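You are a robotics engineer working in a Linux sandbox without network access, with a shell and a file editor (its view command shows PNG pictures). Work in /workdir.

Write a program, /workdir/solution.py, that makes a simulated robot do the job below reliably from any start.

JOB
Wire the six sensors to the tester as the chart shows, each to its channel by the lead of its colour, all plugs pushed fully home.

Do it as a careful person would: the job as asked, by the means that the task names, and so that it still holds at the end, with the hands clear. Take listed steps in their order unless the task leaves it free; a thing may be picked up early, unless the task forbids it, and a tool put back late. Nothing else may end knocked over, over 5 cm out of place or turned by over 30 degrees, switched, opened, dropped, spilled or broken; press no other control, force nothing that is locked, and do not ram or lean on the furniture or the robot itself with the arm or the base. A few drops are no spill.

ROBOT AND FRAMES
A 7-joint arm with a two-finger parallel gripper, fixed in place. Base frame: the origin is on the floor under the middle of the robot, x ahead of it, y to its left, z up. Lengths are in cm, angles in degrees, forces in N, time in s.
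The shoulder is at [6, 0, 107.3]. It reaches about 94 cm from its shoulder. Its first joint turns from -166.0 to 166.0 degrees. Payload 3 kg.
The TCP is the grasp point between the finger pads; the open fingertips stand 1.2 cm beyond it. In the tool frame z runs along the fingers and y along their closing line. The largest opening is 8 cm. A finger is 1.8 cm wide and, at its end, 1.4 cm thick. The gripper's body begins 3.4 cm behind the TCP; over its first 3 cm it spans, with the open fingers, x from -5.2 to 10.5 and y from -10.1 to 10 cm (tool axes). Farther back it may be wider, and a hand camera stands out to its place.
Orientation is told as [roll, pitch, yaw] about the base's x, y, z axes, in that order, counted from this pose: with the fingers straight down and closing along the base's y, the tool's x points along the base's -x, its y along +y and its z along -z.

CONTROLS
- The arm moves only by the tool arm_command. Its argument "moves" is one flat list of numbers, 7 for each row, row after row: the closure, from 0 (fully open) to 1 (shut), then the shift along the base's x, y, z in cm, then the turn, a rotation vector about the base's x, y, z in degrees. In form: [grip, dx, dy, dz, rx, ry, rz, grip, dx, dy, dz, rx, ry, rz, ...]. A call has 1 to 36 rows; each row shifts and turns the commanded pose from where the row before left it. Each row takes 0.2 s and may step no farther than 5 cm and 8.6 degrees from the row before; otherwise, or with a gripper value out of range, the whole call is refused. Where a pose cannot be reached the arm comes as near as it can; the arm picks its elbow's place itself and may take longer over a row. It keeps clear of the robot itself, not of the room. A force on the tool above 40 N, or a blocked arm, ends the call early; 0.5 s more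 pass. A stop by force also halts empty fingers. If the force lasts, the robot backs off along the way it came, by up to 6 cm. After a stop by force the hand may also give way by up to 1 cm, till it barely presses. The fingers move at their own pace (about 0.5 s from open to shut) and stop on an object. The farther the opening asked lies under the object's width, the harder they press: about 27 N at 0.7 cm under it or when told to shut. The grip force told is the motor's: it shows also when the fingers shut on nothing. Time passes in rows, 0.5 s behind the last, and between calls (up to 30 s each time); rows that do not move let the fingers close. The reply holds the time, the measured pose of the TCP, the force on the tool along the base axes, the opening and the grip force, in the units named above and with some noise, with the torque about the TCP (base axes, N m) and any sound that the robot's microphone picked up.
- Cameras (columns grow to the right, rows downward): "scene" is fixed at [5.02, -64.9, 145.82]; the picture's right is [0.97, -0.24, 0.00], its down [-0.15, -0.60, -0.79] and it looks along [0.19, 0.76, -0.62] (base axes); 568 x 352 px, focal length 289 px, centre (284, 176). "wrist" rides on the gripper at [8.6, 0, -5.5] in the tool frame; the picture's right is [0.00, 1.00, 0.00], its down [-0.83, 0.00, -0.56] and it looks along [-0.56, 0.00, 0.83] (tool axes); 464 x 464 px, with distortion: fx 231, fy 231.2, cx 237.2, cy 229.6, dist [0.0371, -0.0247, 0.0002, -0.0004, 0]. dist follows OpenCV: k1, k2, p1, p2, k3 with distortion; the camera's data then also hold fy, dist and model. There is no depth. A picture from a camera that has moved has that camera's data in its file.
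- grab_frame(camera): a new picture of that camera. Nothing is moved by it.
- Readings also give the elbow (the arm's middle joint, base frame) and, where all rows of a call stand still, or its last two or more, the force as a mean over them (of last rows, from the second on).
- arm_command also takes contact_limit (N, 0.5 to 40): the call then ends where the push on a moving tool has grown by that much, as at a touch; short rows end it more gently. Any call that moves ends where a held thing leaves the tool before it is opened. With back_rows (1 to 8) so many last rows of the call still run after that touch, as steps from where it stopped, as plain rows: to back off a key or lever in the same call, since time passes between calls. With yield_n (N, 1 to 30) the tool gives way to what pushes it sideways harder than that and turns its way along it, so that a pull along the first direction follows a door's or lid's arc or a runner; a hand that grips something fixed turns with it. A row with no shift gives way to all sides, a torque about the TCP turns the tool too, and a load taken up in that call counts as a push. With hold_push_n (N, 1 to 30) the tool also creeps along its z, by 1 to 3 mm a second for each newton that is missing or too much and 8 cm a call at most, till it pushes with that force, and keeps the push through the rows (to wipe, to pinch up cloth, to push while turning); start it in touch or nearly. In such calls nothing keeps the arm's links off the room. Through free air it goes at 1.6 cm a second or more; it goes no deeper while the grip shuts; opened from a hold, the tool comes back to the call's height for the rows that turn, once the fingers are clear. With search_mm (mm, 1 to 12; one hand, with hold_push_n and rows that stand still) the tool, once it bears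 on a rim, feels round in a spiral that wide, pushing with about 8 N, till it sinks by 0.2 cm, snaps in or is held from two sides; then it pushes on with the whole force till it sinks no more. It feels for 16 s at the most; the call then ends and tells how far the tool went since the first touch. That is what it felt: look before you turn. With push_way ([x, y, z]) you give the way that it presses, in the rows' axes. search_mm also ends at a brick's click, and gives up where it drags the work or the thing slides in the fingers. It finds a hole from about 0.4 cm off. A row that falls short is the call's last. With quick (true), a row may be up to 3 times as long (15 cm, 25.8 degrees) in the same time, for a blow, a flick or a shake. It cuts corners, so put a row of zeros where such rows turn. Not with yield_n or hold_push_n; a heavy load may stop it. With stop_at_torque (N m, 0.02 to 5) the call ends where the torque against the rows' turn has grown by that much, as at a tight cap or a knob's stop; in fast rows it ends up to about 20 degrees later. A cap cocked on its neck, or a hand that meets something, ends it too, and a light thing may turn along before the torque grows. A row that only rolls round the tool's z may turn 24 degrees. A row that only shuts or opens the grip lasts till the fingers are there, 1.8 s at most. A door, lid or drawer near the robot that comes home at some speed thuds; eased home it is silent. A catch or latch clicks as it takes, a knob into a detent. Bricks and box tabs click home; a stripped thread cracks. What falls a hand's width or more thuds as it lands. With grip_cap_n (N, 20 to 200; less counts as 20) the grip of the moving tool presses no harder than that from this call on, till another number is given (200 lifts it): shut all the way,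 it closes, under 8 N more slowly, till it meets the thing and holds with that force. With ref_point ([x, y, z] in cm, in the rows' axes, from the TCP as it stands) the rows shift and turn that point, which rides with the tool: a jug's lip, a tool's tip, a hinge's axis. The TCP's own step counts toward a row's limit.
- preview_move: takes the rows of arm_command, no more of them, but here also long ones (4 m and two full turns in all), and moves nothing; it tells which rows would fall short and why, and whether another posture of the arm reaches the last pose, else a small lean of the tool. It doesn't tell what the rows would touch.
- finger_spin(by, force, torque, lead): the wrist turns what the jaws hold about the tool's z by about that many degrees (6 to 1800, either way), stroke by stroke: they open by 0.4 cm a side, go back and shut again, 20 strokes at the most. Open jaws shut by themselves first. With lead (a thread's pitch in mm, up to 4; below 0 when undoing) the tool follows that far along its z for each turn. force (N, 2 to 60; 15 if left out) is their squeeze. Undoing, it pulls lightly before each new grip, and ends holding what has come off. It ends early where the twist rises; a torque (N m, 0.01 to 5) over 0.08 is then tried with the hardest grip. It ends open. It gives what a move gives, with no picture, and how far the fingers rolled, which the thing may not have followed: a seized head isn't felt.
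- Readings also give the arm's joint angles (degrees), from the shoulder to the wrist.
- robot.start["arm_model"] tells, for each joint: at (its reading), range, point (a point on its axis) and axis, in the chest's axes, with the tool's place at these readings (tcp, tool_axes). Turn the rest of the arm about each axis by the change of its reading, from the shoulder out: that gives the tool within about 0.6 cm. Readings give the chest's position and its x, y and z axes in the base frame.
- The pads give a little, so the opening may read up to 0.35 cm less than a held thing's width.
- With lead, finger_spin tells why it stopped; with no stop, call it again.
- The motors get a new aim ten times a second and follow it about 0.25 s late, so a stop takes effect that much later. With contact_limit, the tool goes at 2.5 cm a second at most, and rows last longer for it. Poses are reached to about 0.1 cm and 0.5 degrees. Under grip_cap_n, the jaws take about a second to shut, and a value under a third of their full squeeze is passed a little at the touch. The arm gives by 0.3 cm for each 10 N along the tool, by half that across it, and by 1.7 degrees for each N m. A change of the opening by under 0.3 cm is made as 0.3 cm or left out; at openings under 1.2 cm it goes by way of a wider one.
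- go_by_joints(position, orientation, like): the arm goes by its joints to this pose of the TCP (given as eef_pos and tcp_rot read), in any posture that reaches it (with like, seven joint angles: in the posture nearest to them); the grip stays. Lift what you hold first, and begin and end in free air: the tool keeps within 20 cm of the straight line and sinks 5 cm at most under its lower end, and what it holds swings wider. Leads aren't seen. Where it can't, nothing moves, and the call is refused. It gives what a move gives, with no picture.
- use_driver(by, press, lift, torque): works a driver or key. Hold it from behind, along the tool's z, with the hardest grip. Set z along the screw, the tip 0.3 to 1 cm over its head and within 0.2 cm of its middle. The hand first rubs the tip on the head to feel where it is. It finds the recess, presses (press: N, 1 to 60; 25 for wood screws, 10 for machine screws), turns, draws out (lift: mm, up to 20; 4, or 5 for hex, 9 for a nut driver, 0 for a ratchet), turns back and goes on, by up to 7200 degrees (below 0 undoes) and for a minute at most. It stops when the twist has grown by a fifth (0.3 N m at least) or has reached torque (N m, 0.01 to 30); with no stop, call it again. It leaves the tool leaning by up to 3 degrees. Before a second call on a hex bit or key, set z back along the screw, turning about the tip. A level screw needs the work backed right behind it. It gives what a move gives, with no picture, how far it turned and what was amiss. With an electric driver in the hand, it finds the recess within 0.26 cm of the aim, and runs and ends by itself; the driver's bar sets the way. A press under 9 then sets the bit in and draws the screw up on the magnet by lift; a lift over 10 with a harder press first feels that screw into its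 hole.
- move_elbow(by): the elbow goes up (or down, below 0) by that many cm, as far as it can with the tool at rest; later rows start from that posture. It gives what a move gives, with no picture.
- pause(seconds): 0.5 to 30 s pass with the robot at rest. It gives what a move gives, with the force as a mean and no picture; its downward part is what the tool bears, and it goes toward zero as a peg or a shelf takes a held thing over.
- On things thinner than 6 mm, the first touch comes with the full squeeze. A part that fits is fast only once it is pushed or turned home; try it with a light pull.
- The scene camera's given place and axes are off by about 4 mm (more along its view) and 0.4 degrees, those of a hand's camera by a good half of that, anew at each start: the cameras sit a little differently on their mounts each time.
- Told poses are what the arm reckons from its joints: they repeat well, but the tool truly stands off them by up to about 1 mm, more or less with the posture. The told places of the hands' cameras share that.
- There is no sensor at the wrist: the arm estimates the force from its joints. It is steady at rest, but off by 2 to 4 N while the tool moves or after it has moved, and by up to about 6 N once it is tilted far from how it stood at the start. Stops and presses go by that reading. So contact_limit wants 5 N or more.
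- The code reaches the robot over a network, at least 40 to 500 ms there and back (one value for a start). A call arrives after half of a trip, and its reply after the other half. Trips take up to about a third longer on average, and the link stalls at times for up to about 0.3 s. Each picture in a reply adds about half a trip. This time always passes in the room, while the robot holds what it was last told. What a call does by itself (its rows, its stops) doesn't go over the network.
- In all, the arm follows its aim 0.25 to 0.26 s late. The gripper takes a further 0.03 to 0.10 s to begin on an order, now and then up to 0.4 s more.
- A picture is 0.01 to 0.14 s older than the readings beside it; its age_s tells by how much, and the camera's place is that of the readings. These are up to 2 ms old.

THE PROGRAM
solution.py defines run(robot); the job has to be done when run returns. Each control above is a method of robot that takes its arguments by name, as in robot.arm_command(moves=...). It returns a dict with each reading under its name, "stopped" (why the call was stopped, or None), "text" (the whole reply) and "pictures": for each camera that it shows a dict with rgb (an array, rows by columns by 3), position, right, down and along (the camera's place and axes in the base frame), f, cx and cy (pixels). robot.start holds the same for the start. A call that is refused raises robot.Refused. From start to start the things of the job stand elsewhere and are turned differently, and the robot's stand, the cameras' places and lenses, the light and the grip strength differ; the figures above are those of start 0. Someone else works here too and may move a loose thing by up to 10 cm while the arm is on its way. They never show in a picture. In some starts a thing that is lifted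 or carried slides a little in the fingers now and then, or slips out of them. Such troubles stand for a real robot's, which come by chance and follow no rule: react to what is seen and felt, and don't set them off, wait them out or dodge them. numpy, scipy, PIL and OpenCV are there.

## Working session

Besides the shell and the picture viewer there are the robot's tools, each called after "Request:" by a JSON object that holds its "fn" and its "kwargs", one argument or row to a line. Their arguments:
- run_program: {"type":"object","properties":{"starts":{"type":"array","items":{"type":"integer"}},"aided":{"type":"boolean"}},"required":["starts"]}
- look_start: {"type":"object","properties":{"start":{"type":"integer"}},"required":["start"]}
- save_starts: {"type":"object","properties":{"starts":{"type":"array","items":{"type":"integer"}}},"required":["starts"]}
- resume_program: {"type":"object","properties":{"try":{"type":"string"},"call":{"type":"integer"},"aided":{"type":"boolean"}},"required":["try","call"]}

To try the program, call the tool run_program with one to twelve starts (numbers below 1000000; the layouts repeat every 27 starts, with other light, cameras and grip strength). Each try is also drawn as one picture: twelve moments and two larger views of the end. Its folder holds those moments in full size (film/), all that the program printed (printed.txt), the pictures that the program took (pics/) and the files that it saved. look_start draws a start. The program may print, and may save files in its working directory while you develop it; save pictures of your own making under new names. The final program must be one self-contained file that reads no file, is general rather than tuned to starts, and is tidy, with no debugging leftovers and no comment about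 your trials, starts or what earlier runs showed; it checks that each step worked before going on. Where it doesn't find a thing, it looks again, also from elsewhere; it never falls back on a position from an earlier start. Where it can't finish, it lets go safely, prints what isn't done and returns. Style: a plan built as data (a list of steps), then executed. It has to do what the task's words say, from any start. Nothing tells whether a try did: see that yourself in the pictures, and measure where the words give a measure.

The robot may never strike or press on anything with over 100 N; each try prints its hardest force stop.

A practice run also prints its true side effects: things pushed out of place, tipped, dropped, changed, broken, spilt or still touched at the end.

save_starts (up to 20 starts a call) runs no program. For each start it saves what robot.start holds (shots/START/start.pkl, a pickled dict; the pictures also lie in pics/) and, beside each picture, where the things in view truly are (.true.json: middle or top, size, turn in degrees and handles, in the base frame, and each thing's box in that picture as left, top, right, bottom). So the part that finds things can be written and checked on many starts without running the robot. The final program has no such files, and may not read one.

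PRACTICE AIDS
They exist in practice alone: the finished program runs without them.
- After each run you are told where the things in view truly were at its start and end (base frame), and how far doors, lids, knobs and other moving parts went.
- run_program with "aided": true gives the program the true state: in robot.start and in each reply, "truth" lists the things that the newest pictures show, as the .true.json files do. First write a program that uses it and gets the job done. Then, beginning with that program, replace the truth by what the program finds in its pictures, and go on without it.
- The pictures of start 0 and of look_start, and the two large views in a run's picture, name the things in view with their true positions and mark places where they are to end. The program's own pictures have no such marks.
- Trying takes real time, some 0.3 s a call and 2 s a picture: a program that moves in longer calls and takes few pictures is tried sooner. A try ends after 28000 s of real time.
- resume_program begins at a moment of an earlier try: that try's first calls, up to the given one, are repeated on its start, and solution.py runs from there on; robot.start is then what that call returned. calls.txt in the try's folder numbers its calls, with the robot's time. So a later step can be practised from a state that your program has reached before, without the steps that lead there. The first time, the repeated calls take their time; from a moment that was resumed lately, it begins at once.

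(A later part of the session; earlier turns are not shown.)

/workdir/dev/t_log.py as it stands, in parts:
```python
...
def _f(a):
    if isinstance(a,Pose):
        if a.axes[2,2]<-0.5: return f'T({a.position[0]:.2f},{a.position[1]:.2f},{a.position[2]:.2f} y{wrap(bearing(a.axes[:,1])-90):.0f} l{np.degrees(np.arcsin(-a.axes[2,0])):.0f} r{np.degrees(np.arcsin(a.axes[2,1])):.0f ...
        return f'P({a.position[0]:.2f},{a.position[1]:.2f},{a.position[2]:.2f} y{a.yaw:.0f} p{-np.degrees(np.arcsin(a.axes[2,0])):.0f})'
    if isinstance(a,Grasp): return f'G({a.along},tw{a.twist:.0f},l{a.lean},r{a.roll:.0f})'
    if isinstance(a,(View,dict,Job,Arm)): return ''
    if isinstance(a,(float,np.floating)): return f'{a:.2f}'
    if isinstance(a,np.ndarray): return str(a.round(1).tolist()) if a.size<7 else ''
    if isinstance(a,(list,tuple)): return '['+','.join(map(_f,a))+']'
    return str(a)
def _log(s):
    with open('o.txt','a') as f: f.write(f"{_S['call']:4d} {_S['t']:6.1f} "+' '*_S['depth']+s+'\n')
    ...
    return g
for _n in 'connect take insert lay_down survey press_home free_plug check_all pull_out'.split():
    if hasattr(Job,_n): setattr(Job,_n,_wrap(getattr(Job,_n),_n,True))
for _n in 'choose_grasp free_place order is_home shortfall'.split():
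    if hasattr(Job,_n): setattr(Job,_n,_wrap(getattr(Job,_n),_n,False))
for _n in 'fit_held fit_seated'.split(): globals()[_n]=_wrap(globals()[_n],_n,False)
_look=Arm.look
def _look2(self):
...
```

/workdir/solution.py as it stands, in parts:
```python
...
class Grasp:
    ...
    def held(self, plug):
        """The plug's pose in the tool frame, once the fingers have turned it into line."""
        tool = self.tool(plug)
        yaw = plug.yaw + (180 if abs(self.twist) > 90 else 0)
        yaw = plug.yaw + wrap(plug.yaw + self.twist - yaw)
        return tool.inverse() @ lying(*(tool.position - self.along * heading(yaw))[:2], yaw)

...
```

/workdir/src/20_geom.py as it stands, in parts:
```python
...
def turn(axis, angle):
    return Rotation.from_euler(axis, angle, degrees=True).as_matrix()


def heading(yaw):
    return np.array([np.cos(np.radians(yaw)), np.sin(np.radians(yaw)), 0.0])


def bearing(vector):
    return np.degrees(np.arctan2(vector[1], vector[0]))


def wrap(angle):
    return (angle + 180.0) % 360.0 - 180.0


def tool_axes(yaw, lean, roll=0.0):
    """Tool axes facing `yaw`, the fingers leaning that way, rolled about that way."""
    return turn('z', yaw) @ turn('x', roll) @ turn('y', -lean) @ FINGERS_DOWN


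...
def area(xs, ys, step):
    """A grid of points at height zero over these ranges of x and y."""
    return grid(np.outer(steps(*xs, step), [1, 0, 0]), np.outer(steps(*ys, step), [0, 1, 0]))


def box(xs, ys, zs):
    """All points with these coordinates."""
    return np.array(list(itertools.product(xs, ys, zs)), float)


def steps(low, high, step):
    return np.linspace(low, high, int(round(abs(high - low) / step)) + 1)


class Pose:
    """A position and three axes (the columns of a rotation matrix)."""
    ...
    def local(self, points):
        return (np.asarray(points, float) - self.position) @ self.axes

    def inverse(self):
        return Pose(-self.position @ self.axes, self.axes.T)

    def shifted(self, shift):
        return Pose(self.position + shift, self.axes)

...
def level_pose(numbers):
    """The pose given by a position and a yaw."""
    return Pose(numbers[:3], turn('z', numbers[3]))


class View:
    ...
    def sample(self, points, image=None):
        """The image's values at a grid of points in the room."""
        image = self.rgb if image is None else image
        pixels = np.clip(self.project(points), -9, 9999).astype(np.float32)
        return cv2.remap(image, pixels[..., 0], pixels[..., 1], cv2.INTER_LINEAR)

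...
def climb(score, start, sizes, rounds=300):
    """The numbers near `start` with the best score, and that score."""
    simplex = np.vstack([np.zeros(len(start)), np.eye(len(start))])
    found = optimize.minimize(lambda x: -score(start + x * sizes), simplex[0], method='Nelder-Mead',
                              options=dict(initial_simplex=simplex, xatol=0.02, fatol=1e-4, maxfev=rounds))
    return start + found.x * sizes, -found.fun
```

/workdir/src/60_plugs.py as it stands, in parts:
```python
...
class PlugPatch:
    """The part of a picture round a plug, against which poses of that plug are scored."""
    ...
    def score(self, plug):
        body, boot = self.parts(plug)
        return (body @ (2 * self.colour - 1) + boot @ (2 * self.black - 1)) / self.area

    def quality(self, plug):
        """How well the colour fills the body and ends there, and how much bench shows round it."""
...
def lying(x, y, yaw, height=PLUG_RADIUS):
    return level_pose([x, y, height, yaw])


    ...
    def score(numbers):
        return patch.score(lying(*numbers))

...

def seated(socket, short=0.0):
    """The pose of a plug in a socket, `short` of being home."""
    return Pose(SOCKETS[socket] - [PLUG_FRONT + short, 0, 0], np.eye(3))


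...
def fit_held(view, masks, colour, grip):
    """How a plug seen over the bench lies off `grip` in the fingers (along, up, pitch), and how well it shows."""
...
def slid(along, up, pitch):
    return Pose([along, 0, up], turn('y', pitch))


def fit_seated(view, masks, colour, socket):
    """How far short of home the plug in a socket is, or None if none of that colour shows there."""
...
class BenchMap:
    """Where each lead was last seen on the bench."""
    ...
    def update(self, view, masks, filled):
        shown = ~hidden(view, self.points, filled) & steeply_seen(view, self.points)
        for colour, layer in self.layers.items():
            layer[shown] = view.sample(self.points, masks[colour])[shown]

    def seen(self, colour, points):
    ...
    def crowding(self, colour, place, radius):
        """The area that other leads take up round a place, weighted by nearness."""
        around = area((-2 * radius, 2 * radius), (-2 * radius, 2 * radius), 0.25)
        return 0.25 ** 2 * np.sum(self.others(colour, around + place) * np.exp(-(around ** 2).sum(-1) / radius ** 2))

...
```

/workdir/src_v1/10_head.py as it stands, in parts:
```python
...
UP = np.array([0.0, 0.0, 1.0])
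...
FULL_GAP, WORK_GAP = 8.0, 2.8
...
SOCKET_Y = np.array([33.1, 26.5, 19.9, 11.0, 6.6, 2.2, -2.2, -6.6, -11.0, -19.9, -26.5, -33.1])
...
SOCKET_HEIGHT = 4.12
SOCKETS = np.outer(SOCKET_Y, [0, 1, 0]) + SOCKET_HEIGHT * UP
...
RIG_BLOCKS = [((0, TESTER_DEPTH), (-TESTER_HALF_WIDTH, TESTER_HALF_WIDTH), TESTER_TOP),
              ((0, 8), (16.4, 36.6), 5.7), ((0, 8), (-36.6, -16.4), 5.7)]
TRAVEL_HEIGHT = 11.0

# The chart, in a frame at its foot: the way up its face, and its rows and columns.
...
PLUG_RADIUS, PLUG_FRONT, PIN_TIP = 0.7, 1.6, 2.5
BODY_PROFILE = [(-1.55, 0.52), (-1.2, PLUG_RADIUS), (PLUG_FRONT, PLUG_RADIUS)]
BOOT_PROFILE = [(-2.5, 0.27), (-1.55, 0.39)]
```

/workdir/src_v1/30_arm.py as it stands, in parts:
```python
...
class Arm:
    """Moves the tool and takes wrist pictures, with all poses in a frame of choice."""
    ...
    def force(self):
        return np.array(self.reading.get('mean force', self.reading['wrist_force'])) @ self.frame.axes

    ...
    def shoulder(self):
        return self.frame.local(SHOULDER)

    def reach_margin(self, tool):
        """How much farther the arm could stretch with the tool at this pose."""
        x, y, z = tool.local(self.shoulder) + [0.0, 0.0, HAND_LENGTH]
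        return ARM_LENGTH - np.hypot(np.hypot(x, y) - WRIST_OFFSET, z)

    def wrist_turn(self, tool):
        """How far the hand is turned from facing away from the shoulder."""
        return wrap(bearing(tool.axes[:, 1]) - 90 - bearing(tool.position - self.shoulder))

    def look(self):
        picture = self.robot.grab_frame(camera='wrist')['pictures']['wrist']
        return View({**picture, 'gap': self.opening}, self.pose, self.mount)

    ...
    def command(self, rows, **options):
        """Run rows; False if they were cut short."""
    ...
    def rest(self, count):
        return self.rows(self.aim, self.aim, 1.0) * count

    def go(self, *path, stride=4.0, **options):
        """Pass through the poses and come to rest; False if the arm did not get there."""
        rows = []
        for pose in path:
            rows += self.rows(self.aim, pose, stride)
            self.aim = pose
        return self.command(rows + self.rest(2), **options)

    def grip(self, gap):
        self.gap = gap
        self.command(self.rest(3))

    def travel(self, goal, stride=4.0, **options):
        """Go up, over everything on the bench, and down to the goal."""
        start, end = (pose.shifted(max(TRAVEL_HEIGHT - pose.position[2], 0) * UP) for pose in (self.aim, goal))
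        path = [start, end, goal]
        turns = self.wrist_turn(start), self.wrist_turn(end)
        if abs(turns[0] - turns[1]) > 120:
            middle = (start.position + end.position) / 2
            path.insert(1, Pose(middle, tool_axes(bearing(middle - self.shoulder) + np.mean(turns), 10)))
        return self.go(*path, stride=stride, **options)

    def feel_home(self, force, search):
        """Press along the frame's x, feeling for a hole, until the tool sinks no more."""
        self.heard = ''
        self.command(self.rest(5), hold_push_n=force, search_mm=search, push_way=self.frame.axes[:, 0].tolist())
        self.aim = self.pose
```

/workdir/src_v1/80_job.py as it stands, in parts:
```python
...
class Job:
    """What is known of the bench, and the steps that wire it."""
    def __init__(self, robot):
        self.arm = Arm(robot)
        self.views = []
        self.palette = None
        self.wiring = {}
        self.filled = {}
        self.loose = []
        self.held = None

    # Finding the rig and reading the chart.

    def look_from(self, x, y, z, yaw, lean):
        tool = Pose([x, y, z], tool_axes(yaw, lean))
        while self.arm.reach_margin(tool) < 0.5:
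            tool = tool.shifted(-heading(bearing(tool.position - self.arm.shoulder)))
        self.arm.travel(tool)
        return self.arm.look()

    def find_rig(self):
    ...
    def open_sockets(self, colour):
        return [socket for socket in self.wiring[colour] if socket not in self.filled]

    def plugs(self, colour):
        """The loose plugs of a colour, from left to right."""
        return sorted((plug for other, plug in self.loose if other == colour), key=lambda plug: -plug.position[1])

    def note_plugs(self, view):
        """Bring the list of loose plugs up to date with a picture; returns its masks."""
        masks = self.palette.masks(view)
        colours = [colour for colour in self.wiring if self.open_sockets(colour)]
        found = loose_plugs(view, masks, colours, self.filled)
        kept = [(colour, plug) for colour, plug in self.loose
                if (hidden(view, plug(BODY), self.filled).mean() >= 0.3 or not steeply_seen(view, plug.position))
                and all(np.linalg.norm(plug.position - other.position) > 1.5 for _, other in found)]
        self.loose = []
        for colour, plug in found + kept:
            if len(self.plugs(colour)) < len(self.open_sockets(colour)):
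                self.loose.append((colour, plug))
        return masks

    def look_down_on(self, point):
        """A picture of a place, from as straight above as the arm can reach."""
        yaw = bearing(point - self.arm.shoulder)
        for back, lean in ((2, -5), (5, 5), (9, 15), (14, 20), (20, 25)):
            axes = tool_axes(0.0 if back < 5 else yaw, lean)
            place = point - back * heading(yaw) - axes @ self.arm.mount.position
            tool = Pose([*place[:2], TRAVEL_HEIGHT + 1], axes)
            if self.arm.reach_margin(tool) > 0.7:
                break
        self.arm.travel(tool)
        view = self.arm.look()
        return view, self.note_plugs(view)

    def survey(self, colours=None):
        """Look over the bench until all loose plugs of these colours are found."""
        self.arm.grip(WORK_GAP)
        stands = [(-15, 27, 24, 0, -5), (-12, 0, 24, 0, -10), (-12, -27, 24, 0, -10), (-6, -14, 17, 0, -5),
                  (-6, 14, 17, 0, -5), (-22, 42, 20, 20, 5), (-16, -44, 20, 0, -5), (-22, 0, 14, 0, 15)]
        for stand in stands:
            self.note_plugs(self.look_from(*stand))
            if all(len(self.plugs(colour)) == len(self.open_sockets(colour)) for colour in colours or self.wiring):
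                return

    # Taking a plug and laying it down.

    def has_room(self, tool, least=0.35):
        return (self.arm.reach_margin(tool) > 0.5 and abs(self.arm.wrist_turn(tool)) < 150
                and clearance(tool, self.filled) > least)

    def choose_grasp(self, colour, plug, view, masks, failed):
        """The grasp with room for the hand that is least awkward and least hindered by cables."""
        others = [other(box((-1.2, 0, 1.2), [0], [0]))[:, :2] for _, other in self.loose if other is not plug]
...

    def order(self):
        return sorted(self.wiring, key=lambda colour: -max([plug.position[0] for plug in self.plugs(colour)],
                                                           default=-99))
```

View /workdir/v/a.png

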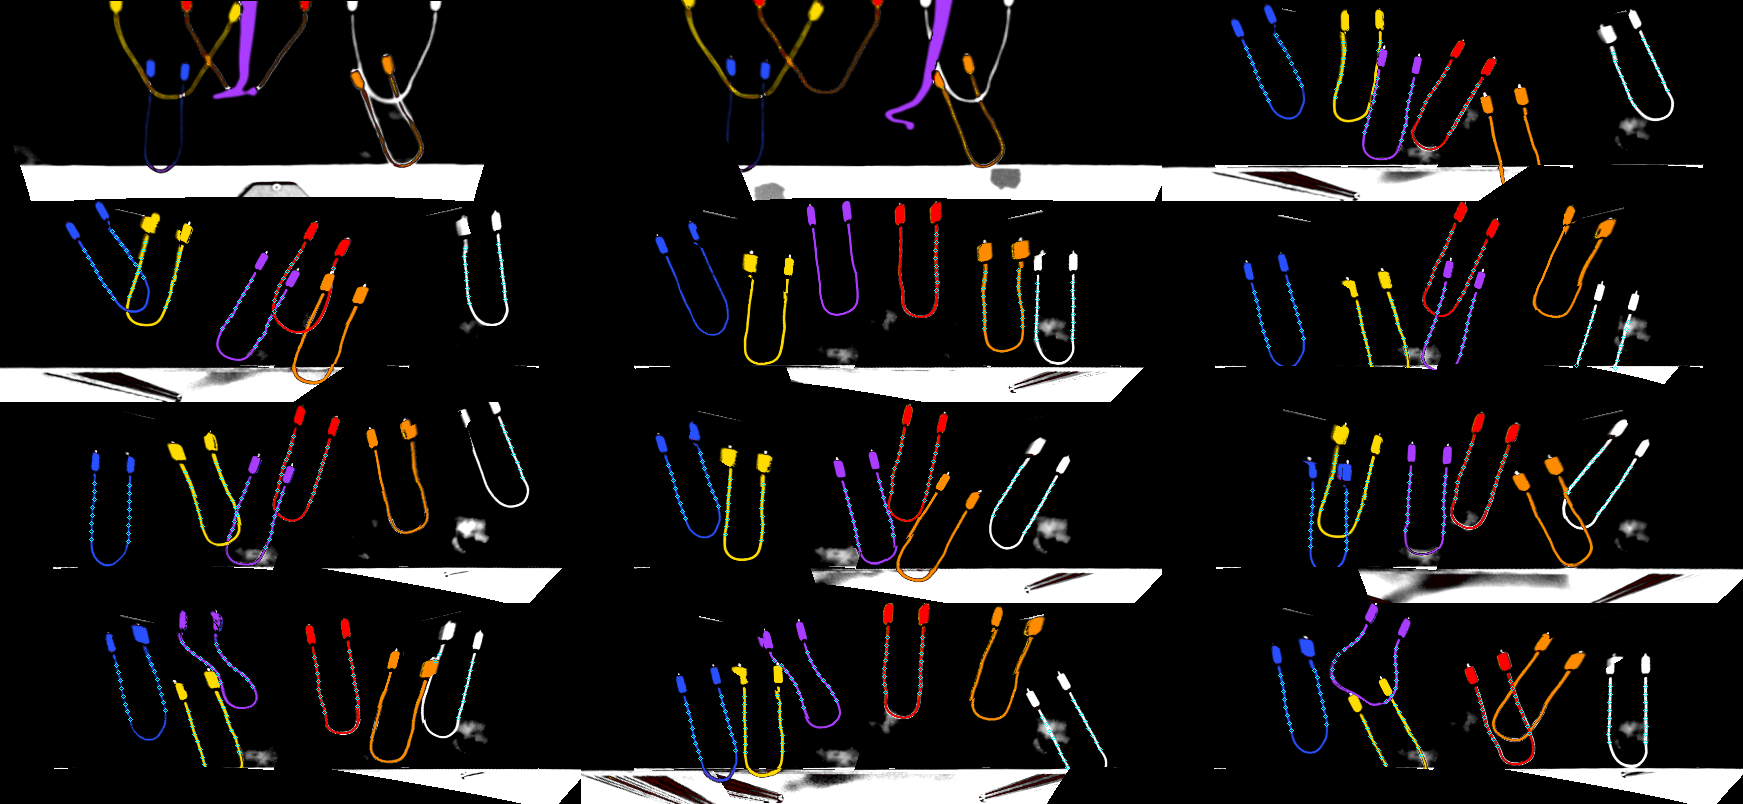

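```bash
cd /workdir; python3 - <<'EOF'
p='src/60_plugs.py'; s=open(p).read()
s=s.replace('''            layer[shown] = view.sample(self.points, masks[colour])[shown]
''','''            plan = view.sample(self.points, masks[colour])
            if colour == 'white':
                plan = np.clip(plan - 3 * cv2.medianBlur(np.uint8(255 * plan), 21) / 255, 0, 1)
            layer[shown] = np.minimum(1.5 * plan[shown], 1)
''')
open(p,'w').write(s)
p='src/10_head.py'; s=open(p).read()
s=s.replace("TRAVEL_HEIGHT = 11.0\n","BENCH_FRONT, BENCH_RIGHT = -32.5, -55.0\nTRAVEL_HEIGHT = 11.0\n")
s=s.replace("BOOT_PROFILE = [(-2.5, 0.27), (-1.55, 0.39)]\n","""BOOT_PROFILE = [(-2.5, 0.27), (-1.55, 0.39)]
# A lead that hangs from the hand: how far below and behind the grasp point its other plug ends.
HANG_DEPTH, HANG_BACK = 44.0, 5.7
SNAG_FORCE = 10.0
""")
open(p,'w').write(s)
EOF
cat > src/70_grasps.py <<'EOF'


# ---------------------------------------------------------------- room for the hand

def hand_points(gap):
    """Points on the hand's underside and its fingers, in the tool frame."""
    parts = [box(steps(-3.0, 3.4, 1.0), steps(-10.1, 10.1, 1.0), [-3.4]), box((-5.2, -4), (-2.5, 0, 2.5), [-3.4]),
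             box((10.5, 7), (-4.5, 0, 4.5), [-4.3])]
    for side in (1, -1):
        parts += [box((-0.9, 0, 0.9), side * (gap / 2 + np.array([0, 0.7, width])), [z])
                  for z, width in ((1.2, 1.4), (-0.6, 1.5), (-2.0, 2.3), (-3.4, 3.0))]
    return np.vstack(parts)


HAND = hand_points(WORK_GAP)


def clearance(tool, filled):
    """The least distance of the hand from the bench, the rig and the plugs in the filled sockets."""
    points = tool(HAND)
    blocks = RIG_BLOCKS + [((-4.2, 0), SOCKET_Y[socket] + np.array([-0.7, 0.7]), SOCKET_HEIGHT + 0.7)
                           for socket in filled]
    least = points[HAND[:, 2] < 0, 2].min()
    for xs, ys, top in blocks:
        outside = np.maximum([xs[0], ys[0], -np.inf] - points, points - [xs[1], ys[1], top])
        least = min(least, (np.linalg.norm(np.maximum(outside, 0), axis=1) + np.minimum(outside.max(axis=1), 0)).min())
    return least


class Grasp:
    """A way to take a lying plug, by its body or by its cable: the spot, and how the hand is turned and leant."""

    def __init__(self, plug, spot, twist, lean):
        self.plug, self.spot = plug, spot
        self.along = plug.local(spot.position)[0]
        self.distance = np.linalg.norm(plug.position - spot.position)
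        self.by_body = self.distance < PLUG_FRONT
        height = TIP_HEIGHT + 1.2 * np.cos(np.radians(lean)) + 0.9 * np.sin(np.radians(abs(lean)))
        self.tool = Pose([*spot.position[:2], height], tool_axes(spot.yaw + twist, lean))
        # The closing fingers turn what they take into line with them.
        skew = wrap(2 * twist) / 2
        self.held = self.tool.inverse() @ spot @ level_pose([0, 0, 0, skew]) @ spot.inverse() @ plug
        if self.by_body:
            self.awkwardness = abs(self.along + 0.3) / 2 + (skew / 25) ** 2 + abs(lean - 20) / 10
        else:
            self.awkwardness = 5 + self.distance / 8 + (skew / 25) ** 2 + abs(lean - 5) / 15 + (skew != twist)

    def hindrance(self, bench, colour):
        """How much cables are in the way: between the fingers, under them, or where the plug would hook them."""
        step = 0.2
        near = area((-1.4, 3.6), (-3, 3), step)
        points = level_pose([*self.spot.position, bearing(self.tool.axes[:, 1]) - 90])(near)
        taken = np.maximum(bench.others(colour, points), bench.seen(colour, points))
        taken *= np.abs(self.spot.local(points)[..., 1]) > (1.05 if self.by_body else 0.7)
        ahead, aside = near[..., 0] > 1.7, np.abs(near[..., 1]) > 1.7
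        weight = np.where(ahead, np.where(aside, 0.5, 8 * self.by_body), np.where(aside, 2.5, 10))
        return step ** 2 * np.sum(taken * weight)


TIP_HEIGHT = 0.15


def grasps(plug, cable=()):
    """The ways to take a plug by its body, or by these spots of its cable."""
    return ([Grasp(plug, plug @ level_pose([along, 0, 0, 0]), twist, lean)
             for along in (-0.3, -0.8, 0.1) for twist in steps(-30, 30, 7.5) for lean in (20, 25)]
            + [Grasp(plug, spot, way + twist, lean)
               for spot in cable for way in (0, 180) for twist in (-25, 0, 25) for lean in (-10, 5, 15, 25)])


def loop_hazard(sockets, plug):
    """How likely a lead wired to these sockets is to lie in the way of a loose plug."""
    ys = SOCKET_Y[sockets]
    angles = np.radians(steps(0, 180, 5.0))
    loop = np.c_[-3 - 16 * np.sin(angles) ** 0.8, ys.mean() + np.ptp(ys) / 2 * np.cos(angles)]
    inside = ys.min() < plug.position[1] < ys.max() and plug.position[0] > -19
    return np.exp(-(np.linalg.norm(loop - plug.position[:2], axis=1).min() / 5) ** 2) + 0.3 * inside
EOF
python3 - <<'EOF'
p='/workdir/src/80_job.py'; s=open(p).read()
head=s[:s.index("    # Taking a plug and laying it down.")]
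head=head.replace("        self.loose = []\n        self.held = None\n","        self.loose = []\n        self.bench = BenchMap()\n        self.held = None\n",1)
head=head.replace('''    def look_from(self, x, y, z, yaw, lean):
        tool = Pose([x, y, z], tool_axes(yaw, lean))
        while self.arm.reach_margin(tool) < 0.5:
            tool = tool.shifted(-heading(bearing(tool.position - self.arm.shoulder)))
        self.arm.travel(tool)
''','''    def look_from(self, x, y, z, yaw, lean):
        self.arm.travel(self.arm.within_reach(Pose([x, y, z], tool_axes(yaw, lean))))
''')
head=head.replace('''        """Bring the list of loose plugs up to date with a picture; returns its masks."""
        masks = self.palette.masks(view)
''','''        """Bring the map and the list of loose plugs up to date with a picture."""
        masks = self.palette.masks(view)
        self.bench.update(view, masks, self.filled)
''').replace("                self.loose.append((colour, plug))\n        return masks\n","                self.loose.append((colour, plug))\n")
head=head.replace("        view = self.arm.look()\n        return view, self.note_plugs(view)\n","        return self.arm.look()\n")
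head=head.replace("        self.arm.grip(WORK_GAP)\n        stands = [(-15, 27","        self.arm.grip(WORK_GAP)\n        stands = [(-15, 27")
tail='''    def order(self):
        """The order of the leads that leaves each of them the freest plug when its turn comes."""
        def troubles(colour, plug):
            cramped = not any(self.has_room(grasp.tool) for grasp in grasps(plug))
            near = plug(area((-1.6, 2.8), (-2.6, 2.6), 0.2))
            return {other: (loop_hazard(self.wiring[other], plug), min(25 * self.bench.seen(other, near).mean(), 1))
                    if other != colour else (0.6 * cramped,) * 2 for other in self.wiring}

        def cost(order):
            total = 0
            for rank, colour in enumerate(order):
                each = [sum(plug[other][place > rank] for place, other in enumerate(order)) for plug in table[colour]]
                total += min(each, default=0) + 0.15 * sum(each)
            return total

        table = {colour: [troubles(colour, plug) for plug in self.plugs(colour)] for colour in self.wiring}
        return min(itertools.permutations(self.wiring), key=cost)

    # Taking a plug and laying it down.

    def has_room(self, tool, least=0.35):
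        return (self.arm.reach_margin(tool) > 0.5 and abs(self.arm.wrist_turn(tool)) < 150
                and clearance(tool, self.filled) > least)

    def choose_grasp(self, colour, plugs, failed):
        """Of all grasps with room for the hand, the least awkward and least hindered, and its cost."""
        best, least = None, np.inf
        choices = [grasp for plug in plugs for grasp in grasps(plug, self.bench.cable(colour, plug))]
        for grasp in sorted(choices, key=lambda grasp: grasp.awkwardness):
            cost = grasp.awkwardness + 3 * sum(np.linalg.norm(grasp.spot.position - spot) < 1.2 for spot in failed)
            if cost < least and grasp.spot.position[0] > BENCH_FRONT + 0.5 and self.has_room(grasp.tool):
                cost += grasp.hindrance(self.bench, colour)
                if cost < least:
                    best, least = grasp, cost
        return best, least

    def find_grasp(self, colour, failed):
        """Look closely at the loose plugs of a lead and choose a grasp; None if there is none."""
        seen = []
        for _ in range(4):
            if not self.plugs(colour):
                self.survey([colour])
            close = [plug for plug in self.plugs(colour)
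                     if any(np.linalg.norm(plug.position - place) < 5 for place in seen)]
            grasp, cost = self.choose_grasp(colour, close, failed)
            others = [plug for plug in self.plugs(colour) if plug not in close]
            if cost < 1.5 or not others:
                break
            seen.append(min(others, key=lambda plug: self.choose_grasp(colour, [plug], failed)[1]).position)
            self.note_plugs(self.look_down_on(seen[-1]))
        return grasp

    def take(self, colour, grasp):
        """Close the fingers on a plug or its cable; False, with the hand open, if they did not get just that."""
        arm = self.arm
        arm.travel(grasp.tool.shifted(7 * UP))
        view = arm.look()
        if grasp.by_body and not still_lies(view, self.palette.masks(view), colour, grasp.plug):
            return False
        arm.go(grasp.tool.shifted(1.5 * UP), stride=2.0, contact_limit=SNAG_FORCE)
        if not arm.go(grasp.tool, stride=0.25, contact_limit=6):
            arm.go(arm.aim.shifted(0.1 * UP))
        rise = arm.aim.position[2] - grasp.tool.position[2]
        if rise < 0.6:
            arm.grip(0.0)
            low, high = (1.1, 1.48) if grasp.by_body else (0.08, 0.6)
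            if low < arm.opening < high:
                self.held = grasp.held @ slid(0, -rise, 0)
                self.loose = [entry for entry in self.loose if entry[1] is not grasp.plug]
                return True
        self.let_go()
        return False

    def free_place(self, colour, near):
        """A pose on the bare bench near `near` at which the held plug can be laid down and taken again."""
        tethers = [SOCKETS[socket] for socket in self.wiring[colour] if socket in self.filled]
        best, least = lying(-15, near.position[1], near.yaw), np.inf
        for x, y in itertools.product(steps(-10, -24, 2.0), near.position[1] + steps(-14, 14, 2.0)):
            place = np.array([x, y, PLUG_RADIUS])
            cost = abs(np.linalg.norm(place - near.position) - 7) / 5 + 3 * self.bench.crowding(colour, place, 3.5)
            cost += 3 * sum(np.linalg.norm(place - plug.position) < 5 for plug in self.plugs(colour))
            cost += sum(max(np.linalg.norm(place - tether) - 34, 0) for tether in tethers)
            for yaw in near.yaw * np.array([0.5, 0.0, 1.0]) if cost < least else []:
                plug = lying(x, y, yaw)
                again = grasps(plug)[0].tool
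                if self.has_room(plug @ self.held.inverse()) and self.arm.reach_margin(again) > 2:
                    best, least = plug, cost
                    break
        return best

    def lay_down(self, colour, near):
        """Lay the held plug on a free place, drawing it back a little so that it lies straight."""
        plug = self.free_place(colour, near)
        tool = plug @ self.held.inverse()
        ahead = min(-8 - plug.position[0], 2) * plug.axes[:, 0]
        over = [Pose([*pose.position[:2], max(pose.position[2], 7)], pose.axes)
                for pose in (self.arm.aim, tool.shifted(ahead))]
        if self.arm.go(*over, tool.shifted(ahead / 2 + UP), contact_limit=SNAG_FORCE):
            self.arm.go(tool.shifted(0.1 * UP), stride=0.3, contact_limit=6)
        else:
            self.sink()
        self.loose.append((colour, self.arm.pose @ self.held))
        self.let_go()

    def sink(self):
        """Lower what is held to the bench, straight below the hand or clear of the rig."""
        x, y, z = self.arm.aim.position
        axes = tool_axes(self.arm.facing(self.arm.aim), 15)
        place = np.array([np.clip(x, BENCH_FRONT + 7, -8), y, 0])
        self.arm.go(Pose(place + z * UP, axes), Pose(place + 2 * UP, axes), contact_limit=SNAG_FORCE)

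    def let_go(self):
        self.arm.grip(WORK_GAP)
        self.held = None
        self.arm.go(self.arm.aim.shifted(3 * UP), stride=1.0)

    # Carrying a plug to its socket.

    def still_held(self):
        return self.arm.opening > 1.0

    def hoist(self):
        """Lift the held plug until its lead hangs free, shedding what lay on it; False if it snags or slips."""
        arm, start = self.arm, self.arm.aim
        x, y, _ = start.position
        outward = bearing(start.position - arm.shoulder)
        turned = arm.wrist_turn(start)
        path = [Pose([x + share * (np.clip(x, -16, -8) - x), y, z], tool_axes(outward + keep * turned, lean))
                for z, share, keep, lean in ((6, 0.1, 0.9, 25), (13, 0.5, 0.5, 42), (24, 1, 0.2, 45),
                                             (HANG_DEPTH + 6, 1, 0, 35))]
        return arm.go(*map(arm.within_reach, path), contact_limit=SNAG_FORCE) and self.still_held()

    def choose_landing(self, colour):
        """The socket for the held plug, and a free place within the lead's length for the plug that hangs."""
        best, least = None, np.inf
        for (first, second), x, length in itertools.product(itertools.permutations(self.wiring[colour]),
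                                                            steps(-25, -17, 2.0), steps(30, 38, 2.0)):
            side = np.sign(SOCKET_Y[second] - SOCKET_Y[first])
            place = np.array([x, SOCKET_Y[first] + side * np.sqrt(length ** 2 - (x + PLUG_FRONT) ** 2), 0])
            cost = self.bench.crowding(colour, place, 4.5) + abs(x + 23) / 10 + abs(length - 36) / 12
            cost += max(self.arm.within_reach(self.over(place)).position[0] - self.over(place).position[0], 0)
            cost += max(3 - self.arm.reach_margin(grasps(lying(x, place[1], side * 110))[0].tool), 0)
            if cost < least and place[1] > BENCH_RIGHT + 12:
                best, least = (first, place), cost
        return best

    def over(self, place, height=HANG_DEPTH):
        """The tool's pose with the plug at the other end of the held lead hanging over a place."""
        outward = bearing(place - self.arm.shoulder)
        return Pose(place + HANG_BACK * heading(outward) + height * UP, tool_axes(outward, 20))

    def lay_out(self, colour):
        """Set the hanging plug down on a free place; returns the socket for the held one."""
        arm = self.arm
        view = self.look_from(-18, arm.aim.position[1] / 2, HANG_DEPTH + 5, 0, 0)
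        self.bench.update(view, self.palette.masks(view), self.filled)
        socket, place = self.choose_landing(colour)
        arm.go(arm.within_reach(self.over(place, HANG_DEPTH + 5)), stride=2.5)
        arm.command(arm.rest(8))
        touch, end = arm.within_reach(self.over(place)), self.checkpoint(socket)
        toppled = Pose([*(0.8 * touch.position + 0.2 * end.position)[:2], HANG_DEPTH - 6], touch.axes)
        arm.go(touch, toppled, stride=1.0)
        arm.go(end, stride=2.0)
        self.loose = [entry for entry in self.loose if entry[0] != colour]
        self.loose.append((colour, lying(*place[:2], bearing(place - end.position))))
        return socket

    def checkpoint(self, socket):
        """A pose before a socket from which the camera sees the held plug against the bare bench."""
        return self.arm.within_reach(Pose([-14, SOCKET_Y[socket], 9.5], tool_axes(0, -5)))

    def carry(self, socket):
        """Bring the held plug of a half-wired lead before its socket; False if it snags."""
        start, end = self.arm.aim, self.checkpoint(socket)
        lifted = start.shifted(9 * UP - 2 * heading(self.arm.facing(start)))
        return self.arm.travel(end, via=lifted, contact_limit=SNAG_FORCE)

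    def measure_hold(self, colour):
        """Measure how the plug sits in the fingers; False if it has gone or sits too badly to go in."""
        if not self.still_held():
            return False
        view = self.arm.look()
        (along, up, pitch), filling = fit_held(view, self.palette.masks(view), colour, self.held)
        return filling > 0.3

    # Putting a plug into its socket.

    def before_socket(self, socket, short):
        """The tool's pose with the held plug `short` of home, rolled as far as reach demands."""
        def tool(roll, short):
            return seated(socket, short) @ Pose(np.zeros(3), turn('x', roll)) @ self.held.inverse()

        def worth(roll):
            room = clearance(tool(roll, 0), self.filled)
            return min(self.arm.reach_margin(tool(roll, -0.8)), 1.5) + 3 * min(room, 0.3) - abs(roll) / 100

        return tool(max(steps(-20, 20, 5.0), key=worth), short)

    def shortfall(self, socket):
        return seated(socket).position[0] - (self.arm.pose @ self.held).position[0]

    def insert(self, colour, socket):
        """Push the held plug home and let go of it; False, still holding it, if it does not go in."""
        arm = self.arm
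        for search in (0, 5):
            if not self.measure_hold(colour):
                return False
            ready = self.before_socket(socket, 1.6)
            if not arm.go(ready.shifted([-1, 0, 4]), ready, contact_limit=SNAG_FORCE):
                return False
            arm.heard = ''
            if search:
                arm.feel_home(28, search)
            else:
                for short in steps(1.2, -0.9, 0.15):
                    arm.go(self.before_socket(socket, short))
                    _log(f'  {short:.2f} {self.shortfall(socket):.2f} {_f(arm.force)} {arm.heard}')
                    if arm.force[0] < -27:
                        break
                arm.aim = arm.pose
            if 'snap' in arm.heard or self.shortfall(socket) < 0.2:
                arm.go(arm.aim)
                self.let_go()
                self.filled[socket] = colour
                return True
            arm.go(arm.aim.shifted([-2, 0, 0]), stride=0.5)
            arm.go(self.checkpoint(socket), contact_limit=SNAG_FORCE)
        return False

    def is_home(self, socket):
        view = self.look_down_on(SOCKETS[socket] - [4, 0, 0])
        short = fit_seated(view, self.palette.masks(view), self.filled[socket], socket)
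        return short is not None and short < 0.1

    def place_plug(self, colour, grasp):
        """Put the plug just taken into its socket, or else lay it where it can be taken better."""
        sockets, near = self.open_sockets(colour), grasp.plug
        if grasp.by_body and (self.hoist() if len(sockets) == 2 else self.carry(sockets[0])):
            socket = self.lay_out(colour) if len(sockets) == 2 else sockets[0]
            if self.insert(colour, socket):
                self.is_home(socket)
                return
            near = lying(-14, SOCKET_Y[socket], 0)
        if self.arm.opening > 0.08:
            self.lay_down(colour, near)
        else:
            self.let_go()

    def connect(self, colour):
        """Put both plugs of a lead into their sockets."""
        failed = []
        for _ in range(8):
            if not self.open_sockets(colour):
                return
            grasp = self.find_grasp(colour, failed)
            if not grasp:
                self.survey([colour])
            elif self.take(colour, grasp):
                self.place_plug(colour, grasp)
            else:
                failed.append(grasp.spot.position)
'''
open(p,'w').write(head+tail)

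p='/workdir/src/30_arm.py'; s=open(p).read()
s=s.replace('''    def wrist_turn(self, tool):
        """How far the hand is turned from facing away from the shoulder."""
        return wrap(bearing(tool.axes[:, 1]) - 90 - bearing(tool.position - self.shoulder))
''','''    def within_reach(self, tool):
        """The pose, brought toward the shoulder if the arm cannot stretch that far."""
        while self.reach_margin(tool) < 0.5:
            tool = tool.shifted(-0.5 * heading(bearing(tool.position - self.shoulder)))
        return tool

    @staticmethod
    def facing(tool):
        return wrap(bearing(tool.axes[:, 1]) - 90)

    def wrist_turn(self, tool):
        """How far the hand is turned from facing away from the shoulder."""
        return wrap(self.facing(tool) - bearing(tool.position - self.shoulder))
''')
s=s.replace('''    def travel(self, goal, stride=4.0, **options):
        """Go up, over everything on the bench, and down to the goal."""
        start, end = (pose.shifted(max(TRAVEL_HEIGHT - pose.position[2], 0) * UP) for pose in (self.aim, goal))
''','''    def travel(self, goal, via=None, stride=4.0, **options):
        """Go up, over everything on the bench, and down to the goal."""
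        start, end = (pose.shifted(max(TRAVEL_HEIGHT - pose.position[2], 0) * UP) for pose in (via or self.aim, goal))
''')
open(p,'w').write(s)

p='/workdir/src/60_plugs.py'; s=open(p).read()
s=s.replace('''def seated(socket, short=0.0):''','''def still_lies(view, masks, colour, plug):
    """Whether a picture shows the plug where it was seen before."""
    patch = PlugPatch(view, masks, colour, plug.position)
    numbers, _ = climb(lambda numbers: patch.score(plug @ lying(*numbers, height=0)), np.zeros(3),
                       np.array([0.3, 0.3, 8]))
    return np.hypot(*numbers[:2]) < 0.8 and patch.quality(plug @ lying(*numbers, height=0))[0] > 0.35


def seated(socket, short=0.0):''')
open(p,'w').write(s)

p='/workdir/dev/t_log.py'; s=open(p).read()
s=s.replace("""return f'G({a.along},tw{a.twist:.0f},l{a.lean},r{a.roll:.0f})'""","""return f"G({_f(a.plug)} {a.along:.1f} {_f(a.tool).split(' ',1)[1]}\"""")
s=s.replace("'connect take insert lay_down survey press_home free_plug check_all pull_out'","'connect take insert lay_down survey press_home check_all pull_out sink reseat'")
s=s.replace("'choose_grasp free_place order is_home shortfall'","'free_place order is_home hoist carry choose_landing'")
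s=s.replace("'fit_held fit_seated'","'fit_held fit_seated still_lies'")
s=s.replace("if isinstance(a,np.ndarray): return str(a.round(1).tolist())","if isinstance(a,np.ndarray): return str(a.round(2 if abs(a[0])<0.7 else 1).tolist()).replace(' ','')")
s=s.replace("_look=Arm.look","""_cg=Job.choose_grasp
def _cg2(self,*a):
    r=_cg(self,*a); _S['cost']=r[1]
    if r[0]: r[0].cost=r[1]
    return r
Job.choose_grasp=_cg2
_look=Arm.look""")
s=s.replace("{a.along:.1f} {_f(a.tool)","{a.along:.1f} c{getattr(a,'cost',0):.1f} {_f(a.tool)")
open(p,'w').write(s)
EOF
cat > dev/lg <<'EOF'
#!/bin/sh
# lg RUN [from to]
awk -v a=${2:-0} -v b=${3:-9999} '$1>=a && $1<=b || !($1 ~ /^[0-9]+$/)' /workdir/runs/$1/o.txt | sed -E 's/stopped in row [0-9]+: //; s/it sank and bears again, or is held from two si[a-z,; ]*/sank /; s/the force on the tool changed by as much as was ask[a-z ]*/touch/; s/,0\.70 / /g; s/ p-?0\)/)/g; s/ r-?0\)/)/g; s/^ *([0-9]+) +[0-9.]+/\1/; s/(fit_held|still_lies)\(.*\) ->/\1/; s/ +$//' | grep -v -E 'is_home|(take|insert|still_lies|hoist\(\) ->|carry\([0-9]+\) ->)( ->)? True' | cut -c1-170
EOF
dev/mk; python3 - <<'EOF'
import sys; sys.path.insert(0,'/workdir/dev')
from tst import *
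g=grasps(lying(-10,0,0))[0]; print(g.tool.position,g.held.position,g.along, g.awkwardness)
EOF
```

```text
[-10.3    0.     1.59] [ 0.02 -0.    0.93] -0.3000000000000007 1.4400000000000004
```

```bash
cd /workdir; sed -i 's/for along in (-0.3, -0.8, 0.1) for twist in steps(-30, 30, 7.5) for lean in (20, 25)\]/for along in (-0.3, -0.8, 0.1) for twist in (0, -10, 10, -20, 20, -30, 30) for lean in (20, 25)]/' src/70_grasps.py; dev/mk
```

```text
(no output)
```

Request:
{"fn": "run_program", "kwargs": {
  "starts": [3,13,1],
  "aided": true
}}

```text
start 3: the program ran to its end; ended at 1163 s after 535 calls; force stops 2, the hardest at 62 N; side effects: none; picture: runs/010_start3/film.png
truly, at the start (base frame, cm): yellow lead middle [18.1, 52.3, 74.3]; blue lead middle [13.3, 65.5, 74.3]; red lead middle [46.8, 37.6, 74.3]; red plug middle [57.4, 44.1, 74.7], turned -42.0 degrees; purple lead middle [35.2, 49.4, 74.3]; white lead middle [59.4, 11.6, 74.3]; white plug middle [65.3, 22.6, 74.7], turned -45.0 degrees; white plug middle [70.3, 17.7, 74.7], turned -45.0 degrees; orange lead middle [53.6, 20.6, 74.3]; orange plug middle [58.9, 31.9, 74.7], turned -41.0 degrees; orange plug middle [64.1, 27.3, 74.7], turned -41.0 degrees
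truly, at the end (base frame, cm): yellow lead middle [27.0, 61.7, 76.0]; yellow plug middle [41.7, 61.5, 78.2], turned 135.0 degrees; yellow plug middle [25.9, 76.9, 78.1], turned -45.0 degrees; blue lead middle [31.9, 56.9, 76.6]; blue plug middle [47.7, 55.1, 78.1], turned -45.0 degrees; blue plug middle [30.7, 72.5, 78.2], turned 135.0 degrees; red lead middle [36.5, 52.7, 76.2]; red plug middle [34.8, 67.3, 78.1], turned -46.0 degrees; red plug middle [51.0, 52.2, 78.2], turned -45.0 degrees; purple lead middle [47.2, 43.0, 76.0]; purple plug middle [63.2, 39.5, 78.3], turned -48.0 degrees; purple plug middle [44.8, 58.4, 78.2], turned 135.0 degrees; white lead middle [55.3, 32.0, 76.3]; white plug middle [68.2, 35.0, 78.2], turned 135.0 degrees; white plug middle [57.0, 45.7, 78.0], turned -45.0 degrees; orange lead middle [56.8, 33.3, 75.8]
open []

start 13: the program ran to its end; ended at 920 s after 426 calls; force stops 2, the hardest at 62 N; side effects: none; picture: runs/010_start13/film.png
truly, at the start (base frame, cm): yellow lead middle [25.2, 60.1, 74.3]; yellow plug middle [33.9, 68.9, 74.7], turned -61.0 degrees; yellow plug middle [37.3, 62.8, 74.7], turned -61.0 degrees; blue lead middle [18.3, 57.6, 74.4]; blue plug middle [24.8, 68.4, 74.7], turned -46.0 degrees; blue plug middle [29.3, 63.1, 74.7], turned -49.0 degrees; red lead middle [45.4, 42.9, 74.3]; red plug middle [54.3, 51.7, 74.7], turned -62.0 degrees; red plug middle [57.6, 45.5, 74.7], turned -62.0 degrees; purple lead middle [34.4, 46.2, 74.3]; purple plug middle [41.0, 56.8, 74.7], turned -48.0 degrees; purple plug middle [45.6, 51.5, 74.7], turned -48.0 degrees; white lead middle [61.7, 26.0, 74.3]; white plug middle [72.6, 31.8, 74.7], turned -77.0 degrees; white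 plug middle [74.1, 24.9, 74.7], turned -77.0 degrees; orange lead middle [52.0, 25.1, 74.4]
truly, at the end (base frame, cm): yellow lead middle [29.7, 66.0, 76.0]; yellow plug middle [45.0, 64.8, 78.1], turned -45.0 degrees; yellow plug middle [29.6, 80.7, 78.2], turned 135.0 degrees; blue lead middle [35.4, 61.2, 76.1]; blue plug middle [51.4, 58.8, 78.2], turned -46.0 degrees; blue plug middle [34.3, 76.0, 78.2], turned 135.0 degrees; red lead middle [40.5, 56.1, 76.8]; red plug middle [38.9, 71.3, 78.2], turned 135.0 degrees; red plug middle [54.6, 55.7, 78.2], turned -45.0 degrees; purple lead middle [50.8, 45.9, 75.8]; purple plug middle [48.3, 61.9, 78.1], turned -44.0 degrees; purple plug middle [67.0, 43.2, 78.2], turned -48.0 degrees; white lead middle [59.1, 35.6, 76.2]; white plug middle [71.8, 38.5, 78.2], turned 135.0 degrees; white plug middle [60.8, 49.4, 78.2], turned -45.0 degrees; orange lead middle [60.5, 36.6, 75.9]
open []

start 1: the program ran to its end; ended at 984 s after 407 calls; force stops 4, the hardest at 49 N; side effects: none; picture: runs/010_start1/film.png
truly, at the start (base frame, cm): yellow lead middle [57.4, 40.5, 74.4]; yellow plug middle [69.8, 40.2, 74.7], turned -107.0 degrees; yellow plug middle [67.8, 33.6, 74.7], turned -108.0 degrees; blue lead middle [60.0, 47.1, 74.4]; blue plug middle [68.3, 56.2, 74.7], turned -60.0 degrees; blue plug middle [72.2, 50.4, 74.7], turned -60.0 degrees; red lead middle [55.8, 10.5, 74.5]; red plug middle [68.2, 9.1, 74.7], turned -117.0 degrees; red plug middle [65.0, 2.9, 74.7], turned -117.0 degrees; purple lead middle [50.1, 21.5, 74.3]; purple plug middle [62.3, 18.9, 74.7], turned -119.0 degrees; purple plug middle [58.9, 12.7, 74.7], turned -119.0 degrees; white lead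 middle [57.8, -26.1, 74.3]; white plug middle [69.2, -21.0, 74.7], turned -82.0 degrees; white plug middle [70.1, -28.0, 74.7], turned -82.0 degrees; orange lead middle [45.8, 6.9, 74.3]
truly, at the end (base frame, cm): yellow lead middle [62.8, 35.7, 76.2]; yellow plug middle [72.7, 24.0, 78.2], turned -90.0 degrees; yellow plug middle [72.9, 46.1, 78.1], turned 89.0 degrees; blue lead middle [62.1, 28.1, 77.4]; blue plug middle [71.9, 15.1, 74.7], turned 69.0 degrees; blue plug middle [73.0, 39.5, 78.2], turned 90.0 degrees; red lead middle [62.7, 21.0, 75.6]; red plug middle [73.0, 32.9, 78.2], turned -90.0 degrees; red plug middle [73.0, 10.8, 78.2], turned -90.0 degrees; purple lead middle [63.5, 6.7, 75.8]; purple plug middle [73.0, 19.6, 78.2], turned -89.0 degrees; purple plug middle [73.0, -6.9, 78.2], turned -90.0 degrees; white lead middle [61.8, -5.8, 75.6]; white plug middle [72.7, 2.0, 78.2], turned -90.0 degrees; white plug middle [73.0, -13.5, 78.2], turned -90.0 degrees; orange lead middle [63.3, -6.7, 76.0]
open []
```

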